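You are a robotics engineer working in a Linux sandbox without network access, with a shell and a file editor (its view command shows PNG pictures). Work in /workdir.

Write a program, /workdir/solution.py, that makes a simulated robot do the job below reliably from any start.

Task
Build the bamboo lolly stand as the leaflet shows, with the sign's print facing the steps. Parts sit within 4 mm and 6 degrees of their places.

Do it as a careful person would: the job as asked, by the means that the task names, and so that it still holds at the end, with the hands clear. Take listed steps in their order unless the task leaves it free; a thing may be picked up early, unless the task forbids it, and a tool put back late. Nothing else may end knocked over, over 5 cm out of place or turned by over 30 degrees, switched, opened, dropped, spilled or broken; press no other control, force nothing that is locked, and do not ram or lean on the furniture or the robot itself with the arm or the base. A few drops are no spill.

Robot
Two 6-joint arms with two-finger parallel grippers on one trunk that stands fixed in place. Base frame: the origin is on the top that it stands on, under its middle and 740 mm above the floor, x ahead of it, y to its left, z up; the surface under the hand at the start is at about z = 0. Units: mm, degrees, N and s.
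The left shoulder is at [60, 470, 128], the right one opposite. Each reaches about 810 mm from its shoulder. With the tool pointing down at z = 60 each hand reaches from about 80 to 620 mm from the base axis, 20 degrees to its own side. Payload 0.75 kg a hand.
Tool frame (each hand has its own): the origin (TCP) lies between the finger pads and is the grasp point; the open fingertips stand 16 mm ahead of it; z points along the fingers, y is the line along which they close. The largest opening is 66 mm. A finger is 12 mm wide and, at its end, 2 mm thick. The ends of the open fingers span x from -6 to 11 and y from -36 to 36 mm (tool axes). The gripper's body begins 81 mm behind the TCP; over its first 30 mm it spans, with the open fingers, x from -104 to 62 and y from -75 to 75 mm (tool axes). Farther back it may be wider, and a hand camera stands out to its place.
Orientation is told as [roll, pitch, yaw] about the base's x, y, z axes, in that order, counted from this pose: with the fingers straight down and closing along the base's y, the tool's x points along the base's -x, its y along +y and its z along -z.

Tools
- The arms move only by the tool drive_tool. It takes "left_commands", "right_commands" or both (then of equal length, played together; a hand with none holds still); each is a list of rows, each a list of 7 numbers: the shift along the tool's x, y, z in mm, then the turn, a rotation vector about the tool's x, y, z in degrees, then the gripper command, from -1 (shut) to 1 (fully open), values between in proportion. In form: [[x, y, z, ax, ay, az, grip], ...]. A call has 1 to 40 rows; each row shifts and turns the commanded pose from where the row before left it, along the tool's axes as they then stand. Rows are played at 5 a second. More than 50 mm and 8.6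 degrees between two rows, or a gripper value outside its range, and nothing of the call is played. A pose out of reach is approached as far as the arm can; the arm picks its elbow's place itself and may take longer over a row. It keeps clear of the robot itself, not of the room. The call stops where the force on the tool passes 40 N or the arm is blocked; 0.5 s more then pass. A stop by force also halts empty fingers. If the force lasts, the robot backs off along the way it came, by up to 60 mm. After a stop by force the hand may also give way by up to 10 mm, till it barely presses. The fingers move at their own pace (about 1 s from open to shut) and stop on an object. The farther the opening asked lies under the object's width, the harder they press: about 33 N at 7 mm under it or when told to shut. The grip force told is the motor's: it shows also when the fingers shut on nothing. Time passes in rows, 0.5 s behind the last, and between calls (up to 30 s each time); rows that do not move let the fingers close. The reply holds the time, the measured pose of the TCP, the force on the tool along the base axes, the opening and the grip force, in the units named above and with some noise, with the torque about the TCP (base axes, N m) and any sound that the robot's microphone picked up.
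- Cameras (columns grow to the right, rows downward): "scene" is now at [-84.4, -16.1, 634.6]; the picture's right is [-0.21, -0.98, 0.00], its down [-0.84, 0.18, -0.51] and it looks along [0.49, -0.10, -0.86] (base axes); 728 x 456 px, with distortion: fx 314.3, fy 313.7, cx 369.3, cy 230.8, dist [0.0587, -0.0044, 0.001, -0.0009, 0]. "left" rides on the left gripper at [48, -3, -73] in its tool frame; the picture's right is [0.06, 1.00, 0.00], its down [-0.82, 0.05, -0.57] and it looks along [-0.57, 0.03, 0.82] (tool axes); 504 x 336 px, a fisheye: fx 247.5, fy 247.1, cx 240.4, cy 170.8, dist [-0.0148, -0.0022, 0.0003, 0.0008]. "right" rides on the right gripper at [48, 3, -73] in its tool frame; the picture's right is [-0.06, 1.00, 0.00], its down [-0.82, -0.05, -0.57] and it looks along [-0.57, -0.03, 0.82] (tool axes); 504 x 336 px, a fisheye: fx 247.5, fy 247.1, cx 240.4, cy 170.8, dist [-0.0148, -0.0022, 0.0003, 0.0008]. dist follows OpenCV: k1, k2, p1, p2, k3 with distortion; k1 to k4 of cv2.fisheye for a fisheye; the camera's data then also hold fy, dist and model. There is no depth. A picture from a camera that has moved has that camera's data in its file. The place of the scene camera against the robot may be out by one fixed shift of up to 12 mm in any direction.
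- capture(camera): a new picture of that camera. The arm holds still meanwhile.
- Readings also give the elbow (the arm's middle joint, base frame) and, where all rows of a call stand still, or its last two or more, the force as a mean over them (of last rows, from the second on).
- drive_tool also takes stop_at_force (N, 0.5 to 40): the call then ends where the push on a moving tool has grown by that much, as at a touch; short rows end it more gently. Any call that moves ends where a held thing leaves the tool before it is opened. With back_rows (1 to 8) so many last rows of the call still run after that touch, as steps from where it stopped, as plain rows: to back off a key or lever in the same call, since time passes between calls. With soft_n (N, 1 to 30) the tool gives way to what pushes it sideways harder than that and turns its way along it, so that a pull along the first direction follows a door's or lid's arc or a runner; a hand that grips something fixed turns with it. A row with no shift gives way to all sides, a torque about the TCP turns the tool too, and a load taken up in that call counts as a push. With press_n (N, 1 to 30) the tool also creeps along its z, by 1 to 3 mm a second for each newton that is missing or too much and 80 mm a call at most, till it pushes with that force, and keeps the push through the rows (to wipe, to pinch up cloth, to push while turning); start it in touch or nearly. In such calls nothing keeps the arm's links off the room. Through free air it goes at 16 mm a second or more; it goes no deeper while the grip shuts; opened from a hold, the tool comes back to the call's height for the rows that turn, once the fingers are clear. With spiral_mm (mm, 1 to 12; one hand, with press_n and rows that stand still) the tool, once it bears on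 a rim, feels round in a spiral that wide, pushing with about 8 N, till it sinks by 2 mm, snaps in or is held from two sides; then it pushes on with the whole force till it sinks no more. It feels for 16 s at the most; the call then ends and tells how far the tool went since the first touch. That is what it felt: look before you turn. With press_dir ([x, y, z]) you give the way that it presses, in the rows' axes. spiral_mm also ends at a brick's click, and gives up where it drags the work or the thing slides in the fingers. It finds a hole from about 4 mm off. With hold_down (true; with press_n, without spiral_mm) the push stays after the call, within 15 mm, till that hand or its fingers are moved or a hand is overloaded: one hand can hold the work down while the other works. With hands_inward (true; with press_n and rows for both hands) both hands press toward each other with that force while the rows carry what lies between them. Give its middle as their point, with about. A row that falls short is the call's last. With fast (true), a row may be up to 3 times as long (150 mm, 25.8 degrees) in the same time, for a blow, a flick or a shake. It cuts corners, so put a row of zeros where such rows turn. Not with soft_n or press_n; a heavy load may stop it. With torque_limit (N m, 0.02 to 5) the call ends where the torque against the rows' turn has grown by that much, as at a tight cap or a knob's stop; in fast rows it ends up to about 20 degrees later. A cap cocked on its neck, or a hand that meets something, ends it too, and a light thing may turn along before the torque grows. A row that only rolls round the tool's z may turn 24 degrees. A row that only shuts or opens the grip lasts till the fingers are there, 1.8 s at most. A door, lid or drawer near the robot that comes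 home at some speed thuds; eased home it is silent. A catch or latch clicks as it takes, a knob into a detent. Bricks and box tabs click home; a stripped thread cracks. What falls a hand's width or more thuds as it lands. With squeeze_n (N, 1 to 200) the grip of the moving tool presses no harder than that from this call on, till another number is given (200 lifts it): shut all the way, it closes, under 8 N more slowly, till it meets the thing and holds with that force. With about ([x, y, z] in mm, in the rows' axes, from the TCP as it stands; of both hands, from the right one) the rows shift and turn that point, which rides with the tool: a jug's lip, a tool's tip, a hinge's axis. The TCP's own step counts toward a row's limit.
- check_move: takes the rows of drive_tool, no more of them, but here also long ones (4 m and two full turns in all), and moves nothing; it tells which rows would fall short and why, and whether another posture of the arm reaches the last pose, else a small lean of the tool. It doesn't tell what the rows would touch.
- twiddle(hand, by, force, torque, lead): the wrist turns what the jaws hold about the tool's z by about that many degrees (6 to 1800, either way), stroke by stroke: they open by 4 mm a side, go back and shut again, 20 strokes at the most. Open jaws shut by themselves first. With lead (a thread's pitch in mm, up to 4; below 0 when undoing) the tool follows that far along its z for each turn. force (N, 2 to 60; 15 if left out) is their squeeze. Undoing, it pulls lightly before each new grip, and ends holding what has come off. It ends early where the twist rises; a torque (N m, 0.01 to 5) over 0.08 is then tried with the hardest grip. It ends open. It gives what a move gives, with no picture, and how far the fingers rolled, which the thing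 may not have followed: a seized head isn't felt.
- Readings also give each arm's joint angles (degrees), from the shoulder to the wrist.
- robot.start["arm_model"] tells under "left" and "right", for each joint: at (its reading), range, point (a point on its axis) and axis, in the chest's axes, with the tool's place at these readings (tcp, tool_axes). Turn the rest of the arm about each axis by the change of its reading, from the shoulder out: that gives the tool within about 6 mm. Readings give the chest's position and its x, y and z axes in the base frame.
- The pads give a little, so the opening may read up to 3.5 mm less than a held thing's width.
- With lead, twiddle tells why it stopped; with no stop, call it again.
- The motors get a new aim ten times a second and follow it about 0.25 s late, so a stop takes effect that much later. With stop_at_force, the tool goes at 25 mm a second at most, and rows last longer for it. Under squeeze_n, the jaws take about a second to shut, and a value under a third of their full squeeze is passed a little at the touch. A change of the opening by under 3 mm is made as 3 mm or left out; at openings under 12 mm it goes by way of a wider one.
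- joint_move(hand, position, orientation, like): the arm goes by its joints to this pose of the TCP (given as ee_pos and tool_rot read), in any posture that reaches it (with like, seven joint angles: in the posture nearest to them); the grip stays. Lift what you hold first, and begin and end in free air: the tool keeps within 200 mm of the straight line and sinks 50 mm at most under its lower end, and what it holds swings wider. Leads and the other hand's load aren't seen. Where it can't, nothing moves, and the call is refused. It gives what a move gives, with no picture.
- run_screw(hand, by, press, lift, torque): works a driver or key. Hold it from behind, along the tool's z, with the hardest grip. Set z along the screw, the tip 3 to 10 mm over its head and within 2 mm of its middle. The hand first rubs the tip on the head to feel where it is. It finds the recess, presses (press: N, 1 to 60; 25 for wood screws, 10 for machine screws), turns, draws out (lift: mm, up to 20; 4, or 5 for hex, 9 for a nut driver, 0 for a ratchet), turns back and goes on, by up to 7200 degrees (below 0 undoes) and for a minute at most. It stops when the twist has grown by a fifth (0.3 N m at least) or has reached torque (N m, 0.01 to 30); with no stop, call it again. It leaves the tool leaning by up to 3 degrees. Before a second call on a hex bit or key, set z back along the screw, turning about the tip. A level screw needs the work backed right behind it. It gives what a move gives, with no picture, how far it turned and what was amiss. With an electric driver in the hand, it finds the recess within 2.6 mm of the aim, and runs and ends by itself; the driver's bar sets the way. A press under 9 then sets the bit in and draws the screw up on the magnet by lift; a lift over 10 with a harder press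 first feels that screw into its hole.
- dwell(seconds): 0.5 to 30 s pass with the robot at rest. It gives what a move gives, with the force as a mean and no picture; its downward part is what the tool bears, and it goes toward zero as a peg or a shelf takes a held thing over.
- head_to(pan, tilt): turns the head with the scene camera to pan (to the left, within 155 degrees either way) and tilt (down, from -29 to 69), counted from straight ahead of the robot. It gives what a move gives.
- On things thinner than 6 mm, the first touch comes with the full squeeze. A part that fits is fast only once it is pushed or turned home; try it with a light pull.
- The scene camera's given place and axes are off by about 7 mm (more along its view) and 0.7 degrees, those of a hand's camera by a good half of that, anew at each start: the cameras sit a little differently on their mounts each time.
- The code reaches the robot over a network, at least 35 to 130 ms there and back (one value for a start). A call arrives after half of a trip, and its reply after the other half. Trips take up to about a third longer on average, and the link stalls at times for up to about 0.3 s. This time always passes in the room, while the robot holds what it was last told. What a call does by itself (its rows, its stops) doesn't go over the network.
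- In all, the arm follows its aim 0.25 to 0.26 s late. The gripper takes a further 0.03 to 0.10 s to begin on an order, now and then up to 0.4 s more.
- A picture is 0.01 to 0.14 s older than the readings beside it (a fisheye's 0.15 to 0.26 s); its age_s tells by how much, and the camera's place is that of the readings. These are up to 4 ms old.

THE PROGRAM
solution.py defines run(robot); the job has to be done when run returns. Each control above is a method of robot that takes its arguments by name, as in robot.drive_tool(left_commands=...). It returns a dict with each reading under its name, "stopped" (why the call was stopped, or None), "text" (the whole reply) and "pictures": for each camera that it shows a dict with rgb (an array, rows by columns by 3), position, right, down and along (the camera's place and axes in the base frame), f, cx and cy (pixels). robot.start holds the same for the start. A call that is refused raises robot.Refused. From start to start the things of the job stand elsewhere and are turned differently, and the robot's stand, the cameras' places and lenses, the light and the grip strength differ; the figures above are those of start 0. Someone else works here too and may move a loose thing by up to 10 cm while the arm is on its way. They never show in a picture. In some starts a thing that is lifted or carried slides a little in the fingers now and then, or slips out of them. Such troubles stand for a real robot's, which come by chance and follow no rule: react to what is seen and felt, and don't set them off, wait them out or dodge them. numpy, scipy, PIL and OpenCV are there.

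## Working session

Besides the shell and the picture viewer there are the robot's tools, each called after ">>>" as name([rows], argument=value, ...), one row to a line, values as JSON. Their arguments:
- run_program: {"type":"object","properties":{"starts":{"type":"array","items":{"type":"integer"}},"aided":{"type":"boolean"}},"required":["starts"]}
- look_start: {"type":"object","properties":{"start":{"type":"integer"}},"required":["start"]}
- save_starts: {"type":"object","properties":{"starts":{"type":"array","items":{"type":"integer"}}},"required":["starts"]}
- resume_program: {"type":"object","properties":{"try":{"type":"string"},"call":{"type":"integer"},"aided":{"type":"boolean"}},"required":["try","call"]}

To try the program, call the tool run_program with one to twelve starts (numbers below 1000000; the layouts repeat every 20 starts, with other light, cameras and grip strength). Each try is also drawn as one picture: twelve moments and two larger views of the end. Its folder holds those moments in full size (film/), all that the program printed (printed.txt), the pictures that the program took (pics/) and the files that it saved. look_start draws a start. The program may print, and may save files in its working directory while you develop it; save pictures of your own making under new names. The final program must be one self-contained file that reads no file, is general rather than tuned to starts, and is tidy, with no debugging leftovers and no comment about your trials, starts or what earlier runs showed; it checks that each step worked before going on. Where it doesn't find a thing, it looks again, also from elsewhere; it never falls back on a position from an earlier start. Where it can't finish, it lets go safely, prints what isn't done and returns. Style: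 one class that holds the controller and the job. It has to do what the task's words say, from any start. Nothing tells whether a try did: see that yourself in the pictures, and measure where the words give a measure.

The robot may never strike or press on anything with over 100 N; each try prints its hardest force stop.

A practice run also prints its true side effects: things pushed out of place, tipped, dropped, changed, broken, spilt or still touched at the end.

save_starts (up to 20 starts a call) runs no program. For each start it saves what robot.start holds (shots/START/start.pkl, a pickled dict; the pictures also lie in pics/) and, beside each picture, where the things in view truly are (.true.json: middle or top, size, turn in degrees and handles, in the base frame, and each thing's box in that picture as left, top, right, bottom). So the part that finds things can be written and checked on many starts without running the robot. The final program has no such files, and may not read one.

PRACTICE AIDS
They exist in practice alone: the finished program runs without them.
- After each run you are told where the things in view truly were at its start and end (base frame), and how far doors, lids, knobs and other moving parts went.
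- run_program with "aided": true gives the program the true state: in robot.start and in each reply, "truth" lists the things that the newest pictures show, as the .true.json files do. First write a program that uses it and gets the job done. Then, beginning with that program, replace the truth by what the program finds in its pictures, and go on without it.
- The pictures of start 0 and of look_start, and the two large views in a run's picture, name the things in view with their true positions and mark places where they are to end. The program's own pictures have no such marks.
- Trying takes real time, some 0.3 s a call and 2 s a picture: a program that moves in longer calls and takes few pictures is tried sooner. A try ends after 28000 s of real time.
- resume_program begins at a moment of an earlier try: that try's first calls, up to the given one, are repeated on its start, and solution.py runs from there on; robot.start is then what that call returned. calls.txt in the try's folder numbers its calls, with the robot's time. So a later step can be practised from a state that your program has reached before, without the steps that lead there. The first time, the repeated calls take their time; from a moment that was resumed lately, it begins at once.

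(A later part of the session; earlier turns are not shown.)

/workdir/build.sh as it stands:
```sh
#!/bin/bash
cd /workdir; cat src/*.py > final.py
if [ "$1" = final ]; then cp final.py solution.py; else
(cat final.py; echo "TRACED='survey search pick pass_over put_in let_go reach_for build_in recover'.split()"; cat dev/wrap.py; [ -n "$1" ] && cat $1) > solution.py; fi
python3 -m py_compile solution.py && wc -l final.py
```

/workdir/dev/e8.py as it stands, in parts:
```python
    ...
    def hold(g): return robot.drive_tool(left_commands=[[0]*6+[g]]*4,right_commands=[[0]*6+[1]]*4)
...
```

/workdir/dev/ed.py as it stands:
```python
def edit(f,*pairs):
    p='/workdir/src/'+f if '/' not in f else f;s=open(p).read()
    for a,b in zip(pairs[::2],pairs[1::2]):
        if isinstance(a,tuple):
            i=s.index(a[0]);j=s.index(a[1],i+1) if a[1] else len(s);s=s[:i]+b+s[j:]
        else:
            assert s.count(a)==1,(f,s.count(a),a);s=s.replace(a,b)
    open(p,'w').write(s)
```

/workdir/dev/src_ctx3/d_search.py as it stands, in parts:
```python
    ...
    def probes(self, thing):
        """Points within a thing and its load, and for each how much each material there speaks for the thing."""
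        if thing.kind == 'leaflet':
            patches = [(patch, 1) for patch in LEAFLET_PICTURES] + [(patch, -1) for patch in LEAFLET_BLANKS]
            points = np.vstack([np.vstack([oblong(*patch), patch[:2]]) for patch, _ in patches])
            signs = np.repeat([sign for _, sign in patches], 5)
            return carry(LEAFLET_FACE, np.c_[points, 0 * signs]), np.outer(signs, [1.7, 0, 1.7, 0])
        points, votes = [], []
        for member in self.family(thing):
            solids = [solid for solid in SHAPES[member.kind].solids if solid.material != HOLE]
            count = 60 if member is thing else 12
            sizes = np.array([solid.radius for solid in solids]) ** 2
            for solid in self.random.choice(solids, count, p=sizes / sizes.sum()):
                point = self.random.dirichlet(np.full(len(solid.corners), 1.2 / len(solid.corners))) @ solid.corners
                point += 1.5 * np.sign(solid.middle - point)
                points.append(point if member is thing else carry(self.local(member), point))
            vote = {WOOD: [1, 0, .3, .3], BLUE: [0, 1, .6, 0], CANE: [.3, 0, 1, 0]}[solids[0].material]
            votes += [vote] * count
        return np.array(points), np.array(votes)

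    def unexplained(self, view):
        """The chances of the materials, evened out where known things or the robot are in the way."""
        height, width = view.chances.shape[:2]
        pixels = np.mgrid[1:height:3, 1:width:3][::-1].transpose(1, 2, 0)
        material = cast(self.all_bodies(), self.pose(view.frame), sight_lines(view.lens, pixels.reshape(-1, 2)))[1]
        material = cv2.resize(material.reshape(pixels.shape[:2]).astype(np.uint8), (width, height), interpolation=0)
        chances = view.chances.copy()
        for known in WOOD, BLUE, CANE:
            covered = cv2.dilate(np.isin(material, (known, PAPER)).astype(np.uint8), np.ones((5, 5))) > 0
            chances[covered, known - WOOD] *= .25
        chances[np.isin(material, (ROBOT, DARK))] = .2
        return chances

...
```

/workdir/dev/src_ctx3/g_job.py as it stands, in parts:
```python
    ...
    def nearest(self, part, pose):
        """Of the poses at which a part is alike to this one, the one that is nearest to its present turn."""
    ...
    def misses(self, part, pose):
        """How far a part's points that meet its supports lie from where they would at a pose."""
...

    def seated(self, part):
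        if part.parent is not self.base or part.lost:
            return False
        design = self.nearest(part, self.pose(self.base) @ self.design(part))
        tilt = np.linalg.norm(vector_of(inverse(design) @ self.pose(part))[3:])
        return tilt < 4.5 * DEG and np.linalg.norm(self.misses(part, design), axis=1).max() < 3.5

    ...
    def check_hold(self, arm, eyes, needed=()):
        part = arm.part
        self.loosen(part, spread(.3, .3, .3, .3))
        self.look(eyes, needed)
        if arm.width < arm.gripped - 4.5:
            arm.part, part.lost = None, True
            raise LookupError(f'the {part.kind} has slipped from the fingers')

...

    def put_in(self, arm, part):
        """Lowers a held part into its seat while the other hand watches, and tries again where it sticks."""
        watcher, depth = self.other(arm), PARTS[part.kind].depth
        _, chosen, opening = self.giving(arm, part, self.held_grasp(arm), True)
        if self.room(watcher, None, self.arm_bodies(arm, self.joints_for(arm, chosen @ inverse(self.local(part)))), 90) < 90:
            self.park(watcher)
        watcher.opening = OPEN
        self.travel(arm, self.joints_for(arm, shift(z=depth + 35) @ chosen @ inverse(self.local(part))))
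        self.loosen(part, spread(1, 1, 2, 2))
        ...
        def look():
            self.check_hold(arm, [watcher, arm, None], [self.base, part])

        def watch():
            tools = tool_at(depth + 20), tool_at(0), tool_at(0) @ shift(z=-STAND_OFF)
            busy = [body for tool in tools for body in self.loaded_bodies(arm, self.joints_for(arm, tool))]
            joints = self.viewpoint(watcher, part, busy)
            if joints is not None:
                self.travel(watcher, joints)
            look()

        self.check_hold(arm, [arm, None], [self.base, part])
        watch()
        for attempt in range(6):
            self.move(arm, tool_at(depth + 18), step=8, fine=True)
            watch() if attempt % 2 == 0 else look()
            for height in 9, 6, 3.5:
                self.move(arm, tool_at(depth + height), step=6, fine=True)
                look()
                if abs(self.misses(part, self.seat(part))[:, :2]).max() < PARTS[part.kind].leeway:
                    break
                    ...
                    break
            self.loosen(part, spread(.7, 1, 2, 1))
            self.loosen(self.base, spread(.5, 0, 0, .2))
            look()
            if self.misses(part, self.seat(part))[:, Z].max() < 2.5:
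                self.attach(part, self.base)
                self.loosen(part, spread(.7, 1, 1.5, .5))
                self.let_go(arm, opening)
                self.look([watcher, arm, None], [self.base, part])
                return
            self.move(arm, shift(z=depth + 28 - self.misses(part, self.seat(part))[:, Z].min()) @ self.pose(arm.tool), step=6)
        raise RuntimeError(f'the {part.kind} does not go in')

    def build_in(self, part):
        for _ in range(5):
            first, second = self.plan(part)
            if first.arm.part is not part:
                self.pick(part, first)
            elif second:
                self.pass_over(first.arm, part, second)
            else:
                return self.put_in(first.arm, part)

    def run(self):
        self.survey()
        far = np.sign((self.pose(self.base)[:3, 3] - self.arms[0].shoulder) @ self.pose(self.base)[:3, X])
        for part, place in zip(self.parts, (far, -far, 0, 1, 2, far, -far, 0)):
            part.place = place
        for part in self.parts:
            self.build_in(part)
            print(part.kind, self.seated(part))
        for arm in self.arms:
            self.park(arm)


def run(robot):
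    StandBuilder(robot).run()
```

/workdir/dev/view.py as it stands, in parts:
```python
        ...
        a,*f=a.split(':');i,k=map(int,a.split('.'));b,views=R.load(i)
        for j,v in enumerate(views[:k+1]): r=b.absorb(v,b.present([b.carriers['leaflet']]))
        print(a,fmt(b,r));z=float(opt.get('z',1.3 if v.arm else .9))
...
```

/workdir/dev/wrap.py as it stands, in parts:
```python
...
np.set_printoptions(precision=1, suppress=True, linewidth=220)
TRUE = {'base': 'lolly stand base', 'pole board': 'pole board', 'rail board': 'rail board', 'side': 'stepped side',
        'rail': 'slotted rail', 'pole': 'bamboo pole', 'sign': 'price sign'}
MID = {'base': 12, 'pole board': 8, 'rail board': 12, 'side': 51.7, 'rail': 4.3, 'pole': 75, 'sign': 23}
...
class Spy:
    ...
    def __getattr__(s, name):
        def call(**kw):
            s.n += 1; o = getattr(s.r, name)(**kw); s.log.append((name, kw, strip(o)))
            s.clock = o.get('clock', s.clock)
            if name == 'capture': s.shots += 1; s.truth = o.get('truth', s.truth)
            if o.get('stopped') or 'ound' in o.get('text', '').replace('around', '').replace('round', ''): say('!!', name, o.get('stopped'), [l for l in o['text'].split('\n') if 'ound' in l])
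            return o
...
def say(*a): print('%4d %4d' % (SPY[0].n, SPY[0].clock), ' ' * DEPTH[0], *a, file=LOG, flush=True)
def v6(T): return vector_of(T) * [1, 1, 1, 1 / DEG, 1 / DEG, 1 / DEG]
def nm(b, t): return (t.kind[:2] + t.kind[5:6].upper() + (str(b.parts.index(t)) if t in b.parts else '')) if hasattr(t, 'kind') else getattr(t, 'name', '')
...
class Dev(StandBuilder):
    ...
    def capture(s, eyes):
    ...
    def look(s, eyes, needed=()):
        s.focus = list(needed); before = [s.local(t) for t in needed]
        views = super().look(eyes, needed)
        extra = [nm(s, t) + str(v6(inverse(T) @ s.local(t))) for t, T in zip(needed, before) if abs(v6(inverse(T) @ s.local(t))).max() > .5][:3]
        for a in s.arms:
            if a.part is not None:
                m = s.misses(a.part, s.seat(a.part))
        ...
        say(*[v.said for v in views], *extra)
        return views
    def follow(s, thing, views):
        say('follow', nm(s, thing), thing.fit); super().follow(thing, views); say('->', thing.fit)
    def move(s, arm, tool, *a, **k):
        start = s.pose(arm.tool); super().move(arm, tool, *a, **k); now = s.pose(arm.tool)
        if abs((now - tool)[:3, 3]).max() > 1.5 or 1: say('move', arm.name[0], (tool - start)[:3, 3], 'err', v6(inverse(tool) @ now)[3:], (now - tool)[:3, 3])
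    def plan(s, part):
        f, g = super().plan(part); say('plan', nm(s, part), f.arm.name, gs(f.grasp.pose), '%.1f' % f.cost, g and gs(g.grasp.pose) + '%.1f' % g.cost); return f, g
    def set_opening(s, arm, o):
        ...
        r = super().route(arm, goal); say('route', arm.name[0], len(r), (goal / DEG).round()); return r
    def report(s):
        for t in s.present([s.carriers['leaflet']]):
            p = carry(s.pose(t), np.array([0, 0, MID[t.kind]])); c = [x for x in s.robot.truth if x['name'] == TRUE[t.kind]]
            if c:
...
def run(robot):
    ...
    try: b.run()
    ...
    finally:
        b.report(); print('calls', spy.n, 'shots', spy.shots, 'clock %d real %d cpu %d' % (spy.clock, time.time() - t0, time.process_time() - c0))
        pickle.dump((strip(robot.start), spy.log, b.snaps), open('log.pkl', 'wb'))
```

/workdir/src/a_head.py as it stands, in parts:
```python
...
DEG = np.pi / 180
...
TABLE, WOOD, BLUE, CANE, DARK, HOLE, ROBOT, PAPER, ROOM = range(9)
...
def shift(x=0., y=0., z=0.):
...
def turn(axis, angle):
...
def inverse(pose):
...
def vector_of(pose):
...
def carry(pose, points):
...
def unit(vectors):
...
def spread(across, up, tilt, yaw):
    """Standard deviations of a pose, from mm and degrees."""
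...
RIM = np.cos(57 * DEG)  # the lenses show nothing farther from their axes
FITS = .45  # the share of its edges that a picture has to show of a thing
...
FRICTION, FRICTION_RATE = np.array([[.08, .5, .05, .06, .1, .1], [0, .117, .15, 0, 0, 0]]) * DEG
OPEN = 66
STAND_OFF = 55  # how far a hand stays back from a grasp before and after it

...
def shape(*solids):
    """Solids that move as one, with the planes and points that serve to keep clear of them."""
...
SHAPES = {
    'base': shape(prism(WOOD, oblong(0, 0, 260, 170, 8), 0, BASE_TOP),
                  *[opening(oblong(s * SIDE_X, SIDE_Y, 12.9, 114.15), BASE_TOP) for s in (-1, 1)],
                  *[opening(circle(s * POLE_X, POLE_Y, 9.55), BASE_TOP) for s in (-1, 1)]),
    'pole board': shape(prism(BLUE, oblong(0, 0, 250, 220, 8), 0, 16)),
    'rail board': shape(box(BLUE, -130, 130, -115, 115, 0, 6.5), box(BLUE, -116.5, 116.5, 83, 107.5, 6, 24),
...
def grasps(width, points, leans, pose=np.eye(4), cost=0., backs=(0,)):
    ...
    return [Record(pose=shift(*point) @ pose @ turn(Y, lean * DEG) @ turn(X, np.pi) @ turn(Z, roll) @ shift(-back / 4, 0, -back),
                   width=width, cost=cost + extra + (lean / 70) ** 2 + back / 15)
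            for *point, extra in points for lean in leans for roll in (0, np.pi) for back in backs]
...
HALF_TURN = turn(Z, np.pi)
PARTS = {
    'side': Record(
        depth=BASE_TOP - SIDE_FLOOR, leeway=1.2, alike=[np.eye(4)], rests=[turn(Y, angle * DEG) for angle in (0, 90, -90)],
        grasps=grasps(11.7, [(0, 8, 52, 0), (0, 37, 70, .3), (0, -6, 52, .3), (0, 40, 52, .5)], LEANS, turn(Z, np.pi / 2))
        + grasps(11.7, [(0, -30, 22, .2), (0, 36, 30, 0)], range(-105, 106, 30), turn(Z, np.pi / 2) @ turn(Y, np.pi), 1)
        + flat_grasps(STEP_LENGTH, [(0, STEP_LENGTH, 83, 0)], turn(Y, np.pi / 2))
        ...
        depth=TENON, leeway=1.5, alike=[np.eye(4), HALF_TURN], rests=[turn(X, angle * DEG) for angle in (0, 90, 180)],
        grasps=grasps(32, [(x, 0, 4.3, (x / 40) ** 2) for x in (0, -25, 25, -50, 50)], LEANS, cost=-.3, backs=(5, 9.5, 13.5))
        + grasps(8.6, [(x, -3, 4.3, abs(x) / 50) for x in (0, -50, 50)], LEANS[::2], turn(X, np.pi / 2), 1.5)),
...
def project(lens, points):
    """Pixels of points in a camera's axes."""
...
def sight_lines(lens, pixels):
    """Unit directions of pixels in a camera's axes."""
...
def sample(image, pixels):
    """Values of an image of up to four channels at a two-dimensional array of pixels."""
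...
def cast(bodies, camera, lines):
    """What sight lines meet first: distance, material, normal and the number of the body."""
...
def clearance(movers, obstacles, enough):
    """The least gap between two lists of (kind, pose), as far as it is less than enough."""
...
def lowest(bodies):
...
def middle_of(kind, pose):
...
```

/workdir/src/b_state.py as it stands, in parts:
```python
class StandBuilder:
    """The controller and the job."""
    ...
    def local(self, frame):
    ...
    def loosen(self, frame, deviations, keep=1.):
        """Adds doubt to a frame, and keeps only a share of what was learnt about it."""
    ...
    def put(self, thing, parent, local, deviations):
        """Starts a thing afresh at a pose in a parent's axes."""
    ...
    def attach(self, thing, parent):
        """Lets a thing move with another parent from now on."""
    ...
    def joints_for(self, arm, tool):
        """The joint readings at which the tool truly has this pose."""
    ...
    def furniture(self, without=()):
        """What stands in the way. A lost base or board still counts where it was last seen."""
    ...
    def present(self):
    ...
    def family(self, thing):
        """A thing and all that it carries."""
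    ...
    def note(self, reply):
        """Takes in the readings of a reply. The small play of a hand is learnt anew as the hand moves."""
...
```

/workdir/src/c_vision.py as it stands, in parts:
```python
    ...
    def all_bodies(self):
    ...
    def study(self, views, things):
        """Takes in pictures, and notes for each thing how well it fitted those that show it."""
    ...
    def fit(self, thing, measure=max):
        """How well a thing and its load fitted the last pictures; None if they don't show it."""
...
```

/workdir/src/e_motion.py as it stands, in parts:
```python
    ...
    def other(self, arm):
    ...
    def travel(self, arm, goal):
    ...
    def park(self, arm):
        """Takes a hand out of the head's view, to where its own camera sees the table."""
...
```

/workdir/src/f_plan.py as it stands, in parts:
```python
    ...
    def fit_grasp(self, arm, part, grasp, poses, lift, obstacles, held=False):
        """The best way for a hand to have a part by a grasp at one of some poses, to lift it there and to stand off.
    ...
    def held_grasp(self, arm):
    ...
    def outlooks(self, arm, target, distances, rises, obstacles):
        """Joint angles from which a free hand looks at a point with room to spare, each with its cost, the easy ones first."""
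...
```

```bash
cd /workdir/dev; python3 - <<'E'
from ed import edit
edit('a_head.py',"+ back / 15)","+ (back / 8) ** 2)","LEANS, cost=-.3, backs","LEANS, cost=-.4, backs")
edit('d_search.py',
"count = 60 if member is thing else 12","count = 70 if member is thing else 12",
"sizes = np.array([solid.radius for solid in solids]) ** 2","sizes = np.array([solid.radius for solid in solids]) ** 1.2",
("    def unexplained(",None),'''    def clues(self, view):
        """The chances of the materials, lowered where known things explain them, and how far the sight is free."""
        size = view.chances.shape[1::-1]
        pixels = np.mgrid[1:size[1]:3, 1:size[0]:3][::-1].transpose(1, 2, 0)
        met = cast(self.all_bodies(), self.pose(view.frame), sight_lines(view.lens, pixels.reshape(-1, 2)))
        free, material = (cv2.resize(rows.reshape(pixels.shape[:2]).astype(np.float32), size, interpolation=cv2.INTER_NEAREST_EXACT)
                          for rows in met[:2])
        chances = view.chances.copy()
        for known in WOOD, BLUE, CANE:
            chances[cv2.dilate(np.isin(material, (known, PAPER, ROOM)).astype(np.uint8), np.ones((5, 5))) > 0, known - WOOD] *= .35
        return Record(lens=view.lens, camera=self.pose(view.frame), chances=chances, free=free)

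    def seeds(self, thing, clue, points, colour, count):
        """Random poses of a thing: at rest with one of its points on a pixel of its colour, or near where it is held."""
        loose, draw = thing.kind in PARTS, self.random
        if self.holder(thing):
            pose, middle = self.pose(thing), SHAPES[thing.kind].middle
            turns = Rotation.from_rotvec(draw.normal(size=(count, 3)) * draw.random((count, 1)) * .7).as_matrix() @ pose[:3, :3]
            return turns, carry(pose, middle) + 15 * draw.normal(size=(count, 3)) - turns @ middle
        rows, columns = np.nonzero(clue.chances[..., colour] > .5)
        pixels = np.vstack([np.c_[columns, rows], [clue.lens['cx'], clue.lens['cy']]])
        lines = sight_lines(clue.lens, draw.choice(pixels, count)) @ clue.camera[:3, :3].T
        turns = Rotation.from_rotvec(np.outer(draw.uniform(0, 2 * np.pi, count), [0, 0, 1])).as_matrix()
        if loose:
            tilts = Rotation.from_rotvec(draw.normal(size=(count, 3)) * draw.random((count, 1)) ** 3 * .8).as_matrix()
            turns = turns @ tilts @ draw.choice(PARTS[thing.kind].rests, count)[:, :3, :3]
        heights = 110 * draw.random(count) ** 4 - (turns[:, Z] @ SHAPES[thing.kind].corners.T).min(1) if loose else 0
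        anchors = np.einsum('nij,nj->ni', turns, draw.choice(points, count))
        distances = (anchors[:, Z] + heights - clue.camera[2, 3]) / np.minimum(lines[:, Z], -.01)
        return turns, clue.camera[:3, 3] + lines * distances[:, None] - anchors

    def guesses(self, thing, views):
        """The few poses at which a thing covers its colours best."""
        points, votes = self.probes(thing)
        clues, colour, middle = [self.clues(view) for view in views], np.argmax(votes[0]), points.mean(0)
        loose = thing.kind in PARTS

        def score(turns, places):
            world = points @ turns.transpose(0, 2, 1) + places[:, None]
            total, count = .1, .5
            for clue in clues:
                seen = carry(inverse(clue.camera), world)
                pixels = project(clue.lens, seen)
                shows = (unit(seen)[..., Z] > RIM) & (sample(clue.free, pixels) > np.linalg.norm(seen, axis=-1) - 8)
                total, count = total + (sample(clue.blurred, pixels) * votes).sum(-1) * shows, count + shows
            return (total / count).mean(1)

        seeds = [self.seeds(thing, clue, points[votes[:, colour] > 0], colour, 5000) for clue in clues]
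        turns, places = map(np.concatenate, zip(*seeds))
        for size, keep in zip(np.geomspace(12 if loose else 20, 1.5, 24), np.geomspace(500, 60, 24).astype(int)):
            for clue in clues:
                clue.blurred = cv2.GaussianBlur(clue.chances, (0, 0), size / 4)
            scores = score(turns, places)
            best = np.argsort(-scores)[:keep]
            turns, places, scores = turns[best], places[best], scores[best]
            for _ in range(6 if loose else 3):
                steps = self.random.normal(size=(keep, 6)) * spread(size / 2, loose * size / 3, loose * size / 2, size / 2)
                twisted = Rotation.from_rotvec(steps[:, 3:]).as_matrix() @ turns
                moved = places + steps[:, :3] + (turns - twisted) @ middle
                gained = score(twisted, moved)
                better = gained > scores
                turns[better], places[better], scores[better] = twisted[better], moved[better], gained[better]
        poses = []
        for index in np.argsort(-scores):
            pose = shift(*places[index])
            pose[:3, :3] = turns[index]
            apart = all(abs(carry(pose, points) - carry(other, points)).max() > 12 for other in poses)
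            if apart and scores[index] > max(.36, .8 * scores.max()):
                poses.append(pose)
        return poses[:5]

    def search(self, thing, views, poses):
        """Tries a lost thing, with what it carries, at some poses, and keeps the one at which its edges fit best."""
        holder, loose = self.holder(thing), thing.kind in PARTS
        if thing.kind == 'leaflet':
            for pose in poses[:1]:
                self.put(thing, None, pose, np.zeros(6))
            return
        if thing.kind == 'base':
            poses = [pose @ half for pose in poses[:2] for half in (np.eye(4), HALF_TURN)]
        parent = holder and holder.tool
        before, results = (thing.parent, thing.local, self.error, self.covariance), []
        for pose in poses + [self.pose(thing)]:
            self.error, self.covariance = before[2].copy(), before[3].copy()
            self.put(thing, parent, inverse(self.pose(parent)) @ pose, spread(4, 4, 5, 5) if loose else spread(7, 0, 0, 3))
            self.study(views, self.family(thing))
            if (self.fit(thing) or 0) > FITS + .1 * loose and self.fit(thing, np.mean) > FITS:
                results.append((self.fit(thing, np.mean), parent, thing.local, self.error, self.covariance))
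        thing.lost = not results
        _, thing.parent, thing.local, self.error, self.covariance = max(results, key=lambda each: each[0], default=(0, *before))

    def gaze_at(self, pan, tilt):
        if (pan, tilt) != self.gaze:
            self.note(self.robot.head_to(pan=pan, tilt=tilt))
            self.loosen(self.head, spread(2, 2, .3, .3))
            self.gaze = pan, tilt

    def find_carriers(self, eyes):
        views = self.capture(eyes)
        self.study(views, self.present())
        for kind in 'pole board', 'rail board', 'base', 'leaflet':
            thing = self.carriers[kind]
            if not thing.lost:
                self.follow(thing, views)
            if thing.lost:
                self.search(thing, views, self.guesses(thing, views))
        return not any(thing.lost for thing in self.carriers.values())

    def hunt(self, part):
        """Searches for a lost part: from afar by its colour, then from close by, and from other sides if that fails."""
        holder = self.holder(part)
        if holder:
            side = np.sign(holder.shoulder[Y])
            self.travel(holder, self.joints_for(holder, shift(230, side * 150, 330) @ turn(Z, -side * 50 * DEG) @ turn(Y, np.pi)))
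        last, close = middle_of(part.kind, self.pose(part)) * [1, 1, bool(holder)], False
        for attempt in range(8):
            views = self.look(self.arms + [None])
            poses = self.guesses(part, views)
            if close:
                self.search(part, views, poses)
                if not part.lost:
                    return
            close = bool(poses or holder or not attempt)
            scatter = self.random.normal(size=3) * [60, 100, 0] * np.sqrt(attempt) * (not holder)
            spot = middle_of(part.kind, poses[0]) if poses else np.clip(last + scatter, [60, -500, 0], [520, 500, 400])
            for arm in sorted(self.arms, key=lambda each: np.linalg.norm(each.shoulder - spot)):
                options = list(islice(self.outlooks(arm, spot, (230, 600), (.5, 1.3), self.obstacles(arm)), 1 + 2 * attempt))
                if options and not arm.part:
                    self.travel(arm, options[self.random.integers(len(options))][1])
        raise LookupError(f'a {part.kind} is nowhere to be seen')

    def survey(self):
        """Looks over the table with the arms aside, searches for whatever is lost, and notes which parts are in place."""
        self.gaze_at(*GAZES[0])
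        found = self.find_carriers([None])
        for arm in self.arms:
            self.park(arm)
        for gaze in [] if found else GAZES:
            self.gaze_at(*gaze)
            if self.find_carriers([None]) or self.find_carriers([None] + self.arms):
                break
        self.gaze_at(*GAZES[0])
        for part in self.parts:
            if part.parent in self.things and part.parent.lost:
                if not part.done:
                    self.attach(part, None)
                    part.lost = True
        if self.base.lost:
            raise LookupError('the base is nowhere to be seen')
        views = self.look([None] + self.arms)
        for part in self.parts:
            if not part.lost:
                self.follow(part, views)
        for part in sorted(self.parts, key=lambda each: each.kind == 'pole'):
            if part.lost:
                self.hunt(part)
        for part in self.parts:
            self.appraise(part)
''')
edit('a_head.py',"OPEN = 66\n","GAZES = (0, 58), (14, 50), (-14, 50)  # the head's pan and tilt, in degrees\nOPEN = 66\n")
edit('g_job.py',
("    def seated(","    def put_in("),'''    def appraise(self, part):
        """Notes whether a part sits in its place. One that carries parts which do so is left alone."""
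        if part.place is None or part.lost or self.holder(part):
            part.done = False
            return
        design = self.nearest(part, self.pose(self.base) @ self.design(part))
        offset = inverse(design) @ self.pose(part)
        miss = np.linalg.norm(middle_of(part.kind, offset) - SHAPES[part.kind].middle)
        part.done = miss < 3.4 and np.linalg.norm(vector_of(offset)[3:]) < 4.5 * DEG and \\
            abs(self.misses(part, design)[:, Z]).max() < 4
        if part.done and part.parent is not self.base:
            self.attach(part, self.base)

    def reach_for(self, arm, part, hold):
        """Brings open fingers round a part, looking again on the way, and shuts them."""
        needed = [part.parent, part] if part.parent in self.things else [part]
        arm.opening = hold.opening
        self.travel(arm, self.joints_for(arm, self.pose(part) @ hold.tool @ shift(z=-STAND_OFF)))
        for back in 24, 0:
            self.loosen(needed[0], spread(1, 0, 0, .3) if len(needed) > 1 else spread(.7, .7, .5, .5))
            self.look([arm, None], needed)
            self.move(arm, self.pose(part) @ hold.tool @ shift(z=-back), step=8, fine=True)
        self.look([arm], [part])
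        self.set_opening(arm, 0)
        if abs(arm.width + 1 - hold.grasp.width) > 3.5:
            self.set_opening(arm, hold.opening)
            self.loosen(part, spread(3, 3, 3, 3))
            raise RuntimeError(f'the fingers missed the {part.kind}')
        self.attach(part, arm.tool)
        self.loosen(part, spread(1, 1, 1.5, 1.5))
        arm.part = part

    def let_go(self, arm, opening):
        arm.part = None
        self.set_opening(arm, opening)
        self.move(arm, self.pose(arm.tool) @ shift(z=-STAND_OFF), step=9)

    def pick(self, part, hold):
        arm = hold.arm
        self.park(self.other(arm))
        self.reach_for(arm, part, hold)
        self.move(arm, shift(z=45) @ self.pose(arm.tool), step=6)
        self.loosen(part, spread(.5, .5, 1, 1))
        self.look([arm, None], [part])

    def pass_over(self, giver, part, hold):
        self.park(hold.arm)
        self.travel(giver, self.joints_for(giver, hold.meeting @ inverse(self.local(part))))
        self.loosen(part, spread(1, 1, 2, 2))
        self.look([giver, None], [part])
        self.reach_for(hold.arm, part, hold)
        self.let_go(giver, giver.width + 14)
        self.loosen(part, spread(.5, .5, 1, 1))
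        self.look([giver, hold.arm, None], [part])

    def set_down(self, arm):
        """Lays a held part on a free spot of the table."""
        part, obstacles, poses = arm.part, self.furniture([arm.part]), []
        for rest in self.random.choice(PARTS[part.kind].rests, 500):
            pose = turn(Z, self.random.uniform(0, 2 * np.pi)) @ rest
            pose = shift(*self.random.uniform([60, -450], [480, 450]), .5 - lowest([(part.kind, pose)])) @ pose
            if clearance([(part.kind, pose)], obstacles, 25) >= 25:
                poses.append(pose)
        _, pose, opening = self.fit_grasp(arm, part, self.held_grasp(arm), poses, 45, obstacles, True)
        if pose is None:
            raise RuntimeError(f'there is no room to lay the {part.kind} down')
        tool = pose @ inverse(self.local(part))
        self.park(self.other(arm))
        self.travel(arm, self.joints_for(arm, shift(z=45) @ tool))
        self.move(arm, tool, step=5)
        self.attach(part, None)
        self.loosen(part, spread(2, 2, 3, 3))
        self.let_go(arm, opening)

''',
"""            self.check_hold(arm, [watcher, arm, None], [self.base, part])
""","""            self.loosen(part, spread(.3, .3, .3, .3))
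            self.look([watcher, arm, None], [self.base, part])
""",
"        self.check_hold(arm, [arm, None], [self.base, part])\n","        self.look([arm, None], [self.base, part])\n",
"""                self.look([watcher, arm, None], [self.base, part])
                return
""","""                self.look([watcher, arm, None], [self.base, part])
                return self.appraise(part)
""",
("    def build_in(",None),'''    def build_in(self, part):
        """Takes a part to its place, from wherever it is."""
        for arm in self.arms:
            if arm.part and arm.part is not part:
                self.set_down(arm)
        for _ in range(8):
            if part.done:
                return
            first, second = self.plan(part)
            if first is None:
                if self.holder(part):
                    self.set_down(self.holder(part))
                raise RuntimeError(f'no grasp brings the {part.kind} to its place')
            if first.arm.part is not part:
                self.pick(part, first)
            elif second:
                self.pass_over(first.arm, part, second)
            else:
                self.put_in(first.arm, part)
        raise RuntimeError(f'the {part.kind} does not stay in its place')

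    def open_parts(self):
        """The parts that are still to be put in, in the leaflet's order. One that carries finished parts is left alone."""
        carrying = {'side': 'rail', 'pole': 'sign'}
        return [part for part in self.parts if not part.done and
                not any(other.done and other.kind == carrying.get(part.kind) for other in self.parts)]

    def assign_places(self):
        """Of the two sides and the two poles, the one for the far end of the base goes first."""
        far = np.sign((self.pose(self.base)[:3, 3] - self.arms[0].shoulder) @ self.pose(self.base)[:3, X])
        for part, place in zip(self.parts, (far, -far, 0, 1, 2, far, -far, 0)):
            if part.place is None:
                part.place = place

    def attempt(self, action, *arguments):
        """Does something, and tells of any trouble instead of giving up."""
        try:
            return action(*arguments)
        except (RuntimeError, LookupError, self.robot.Refused) as trouble:
            print(f'Trouble: {trouble}.')
            return None

    def work(self):
        """Surveys the table and does the steps that are open. True if there were none."""
        self.survey()
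        self.assign_places()
        parts = self.open_parts()
        for part in parts:
            self.build_in(part)
        return not parts

    def run(self):
        for _ in range(ROUNDS):
            if self.attempt(self.work):
                break
            for arm in self.arms:
                self.attempt(self.withdraw, arm)
        for arm in self.arms:
            if arm.part:
                self.attempt(self.set_down, arm)
        for arm in self.arms:
            self.attempt(self.park, arm)
        missing = [part.kind for part in self.parts if not part.done]
        print(f'Not in place: {", ".join(missing)}.' if missing else 'The stand is built.')


def run(robot):
    StandBuilder(robot).run()
''')
edit('a_head.py',"OPEN = 66\n","ROUNDS = 14  # how often the job is taken up again after trouble\nOPEN = 66\n")
edit('/workdir/dev/wrap.py',
"def follow(s, thing, views):\n        say('follow', nm(s, thing), thing.fit); super().follow(thing, views); say('->', thing.fit)",
"def follow(s, thing, views):\n        f = s.fit(thing); p = s.pose(thing); super().follow(thing, views)\n        if f is not None and f <= FITS + .15: say('FOLLOW', nm(s, thing), '%.2f' % f, '->', np.array(thing.fits) * 100, 'LOST' * int(thing.lost), v6(inverse(p) @ s.pose(thing)))\n    def search(s, thing, views, poses):\n        super().search(thing, views, poses); say('SEARCH', nm(s, thing), len(poses), 'LOST' if thing.lost else v6(s.pose(thing)))\n    def survey(s):\n        super().survey(); say('surveyed', ''.join('01'[int(p.done)] for p in s.parts)); s.report(True)",
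"f, g = super().plan(part); say(","f, g = super().plan(part); f and say(",
"    def report(s):\n        for t in s.present([s.carriers['leaflet']]):\n","    def report(s, brief=False):\n        for t in s.present():\n            if t.kind == 'leaflet' or brief and (t.parent is not None or t.kind not in PARTS): continue\n",
"if o.get('stopped') or 'ound' in","if o.get('stopped') or 'ound' in",
"b.report(); print(","b.report(); print(",
"if a.part is not None:","if a.part is not None and a.part.place is not None:")
edit('/workdir/build.sh',"survey search pick pass_over put_in let_go reach_for build_in recover","hunt pick pass_over put_in set_down withdraw work")
for f in 'view.py',: 
    s=open(f).read().replace("b.present([b.carriers['leaflet']])","[t for t in b.present() if t.kind!='leaflet']");open(f,'w').write(s)
E
cat t18.py
```

```text
from dbg import *
ims=[]
for n in range(20):
    st,tr=shot(n);b=StandBuilder(Record(start=st));t0=time.time();v=b.develop(st['pictures']['scene']);out=[]
    for k in('pole board','rail board','base','leaflet'):
        t=b.carriers[k];b.search(t,[v])
        d=vector_of(inverse(truepose(tr,k))@b.pose(t)) if NAMES[k] in tr else np.zeros(6)
        out.append('LOST' if t.lost else '%3d %3d %4.0f'%(d[0],d[1],d[5]/DEG))
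    print(n,' | '.join(out),'%.1f'%(time.time()-t0))
```

```bash
cd /workdir/dev; python3 - <<'E'
from ed import edit
edit('d_search.py',"        views = self.look([None] + self.arms)\n","        for part in self.parts:\n            self.loosen(part, spread(.5, .5, .4, .4))\n        views = self.look([None] + self.arms)\n")
E
sed -i 's/b.search(t,\[v\])/b.search(t,[v],b.guesses(t,[v]))/' t18.py; python3 t18.py; cd ..; ./build.sh
```

```text
0 -14  17   -0 | -10  18    0 |  13 -17    0 |  -9  15   -0 4.7
1 -12  -7    1 | -13   0    0 |  13   1   -0 | -51  74  165 4.2
2  -6   0   -0 |  -5   3   -0 |  -5   4    0 | -49  72  164 5.3
3   2  -7    0 |   4  -3    0 |   4   4    0 |   8  -1    1 5.9
4   0   3    0 |   0   5    0 |   2  -1    0 |   1   7    1 3.7
5  -3   0    0 |  -3   0   -0 |   4  -1    0 |  -6   7    1 3.3
6   2   9    1 |   1  10    0 |  -7   6    0 |   6  13    1 3.6
7   9  18   -1 |   7  10   -1 | -18   5   -1 | LOST 3.2
8  -8  28    0 | -12  25    0 | -25 -10    0 |  -4  30    1 3.0
9  -1   2    1 |  -2   2    0 |  -1   3    0 |   2   8    2 3.0
10   1   2    1 |   0   8    0 |  -6   2    1 | -34  76  172 2.9
11   9  -9   -0 |   9 -13   -1 |   8 -11   -0 | -43  38  171 2.9
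12   3   1    0 |   3   0   -0 |   1  -3    1 |   7   4    1 2.8
13   7  15   -1 |   9  12   -1 | -15   3   -0 |   9  14   -2 3.2
14   2   6   -0 |   3   4   -0 |   5   5   -0 | -44  73  172 2.7
15  -7  -3   -1 |  -4 -11   -1 |  -2  -6   -1 | -37  47  173 2.8
16   8  18   -1 |   9   6   -1 |   1 -15   -1 | -31  74  165 2.9
17 -10  -5   -0 |  -9  -3    1 |   0   8    0 |  -6   0    0 3.2
18  -4   4   -0 |   0   0   -0 |   0   4   -0 |   4   2   -1 3.4
19   1 -10   -0 |   5 -12   -0 | -10   0    0 | -37   7 -169 3.0
1561 final.py
```

```bash
cd /workdir/dev; python3 - <<'E'
from ed import edit
edit('d_search.py',
("    def find_carriers(","    def hunt("),'''    def find_carriers(self, eyes, kinds=('pole board', 'rail board', 'base', 'leaflet')):
        views = self.capture(eyes)
        self.study(views, self.present())
        for thing in map(self.carriers.get, kinds):
            if not thing.lost:
                self.follow(thing, views)
            if thing.lost:
                self.search(thing, views, self.guesses(thing, views))
        return not any(thing.lost for thing in self.carriers.values())

''',
"        found = self.find_carriers([None])\n","        self.find_carriers([None], ('pole board', 'rail board', 'base'))\n",
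"for gaze in [] if found else GAZES:","for gaze in GAZES:",
"""            for pose in poses[:1]:
                self.put(thing, None, pose, np.zeros(6))
""","""            for pose in [pose for pose in poses if pose[:3, 3] @ pose[:3, Y] > 0][:1]:
                self.put(thing, None, pose, np.zeros(6))
""")
edit('/workdir/dev/wrap.py',"if t.kind == 'leaflet' or brief and","if brief and","TRUE = {","TRUE = {'leaflet': 'lolly stand leaflet', ","MID = {","MID = {'leaflet': 0, ",
"p = carry(s.pose(t), np.array([0, 0, MID[t.kind]]))","p = carry(s.pose(t), np.array([0, 96 * (t.kind == 'leaflet'), MID[t.kind]]))")
E
cd ..; ./build.sh
```

```text
1560 final.py
```

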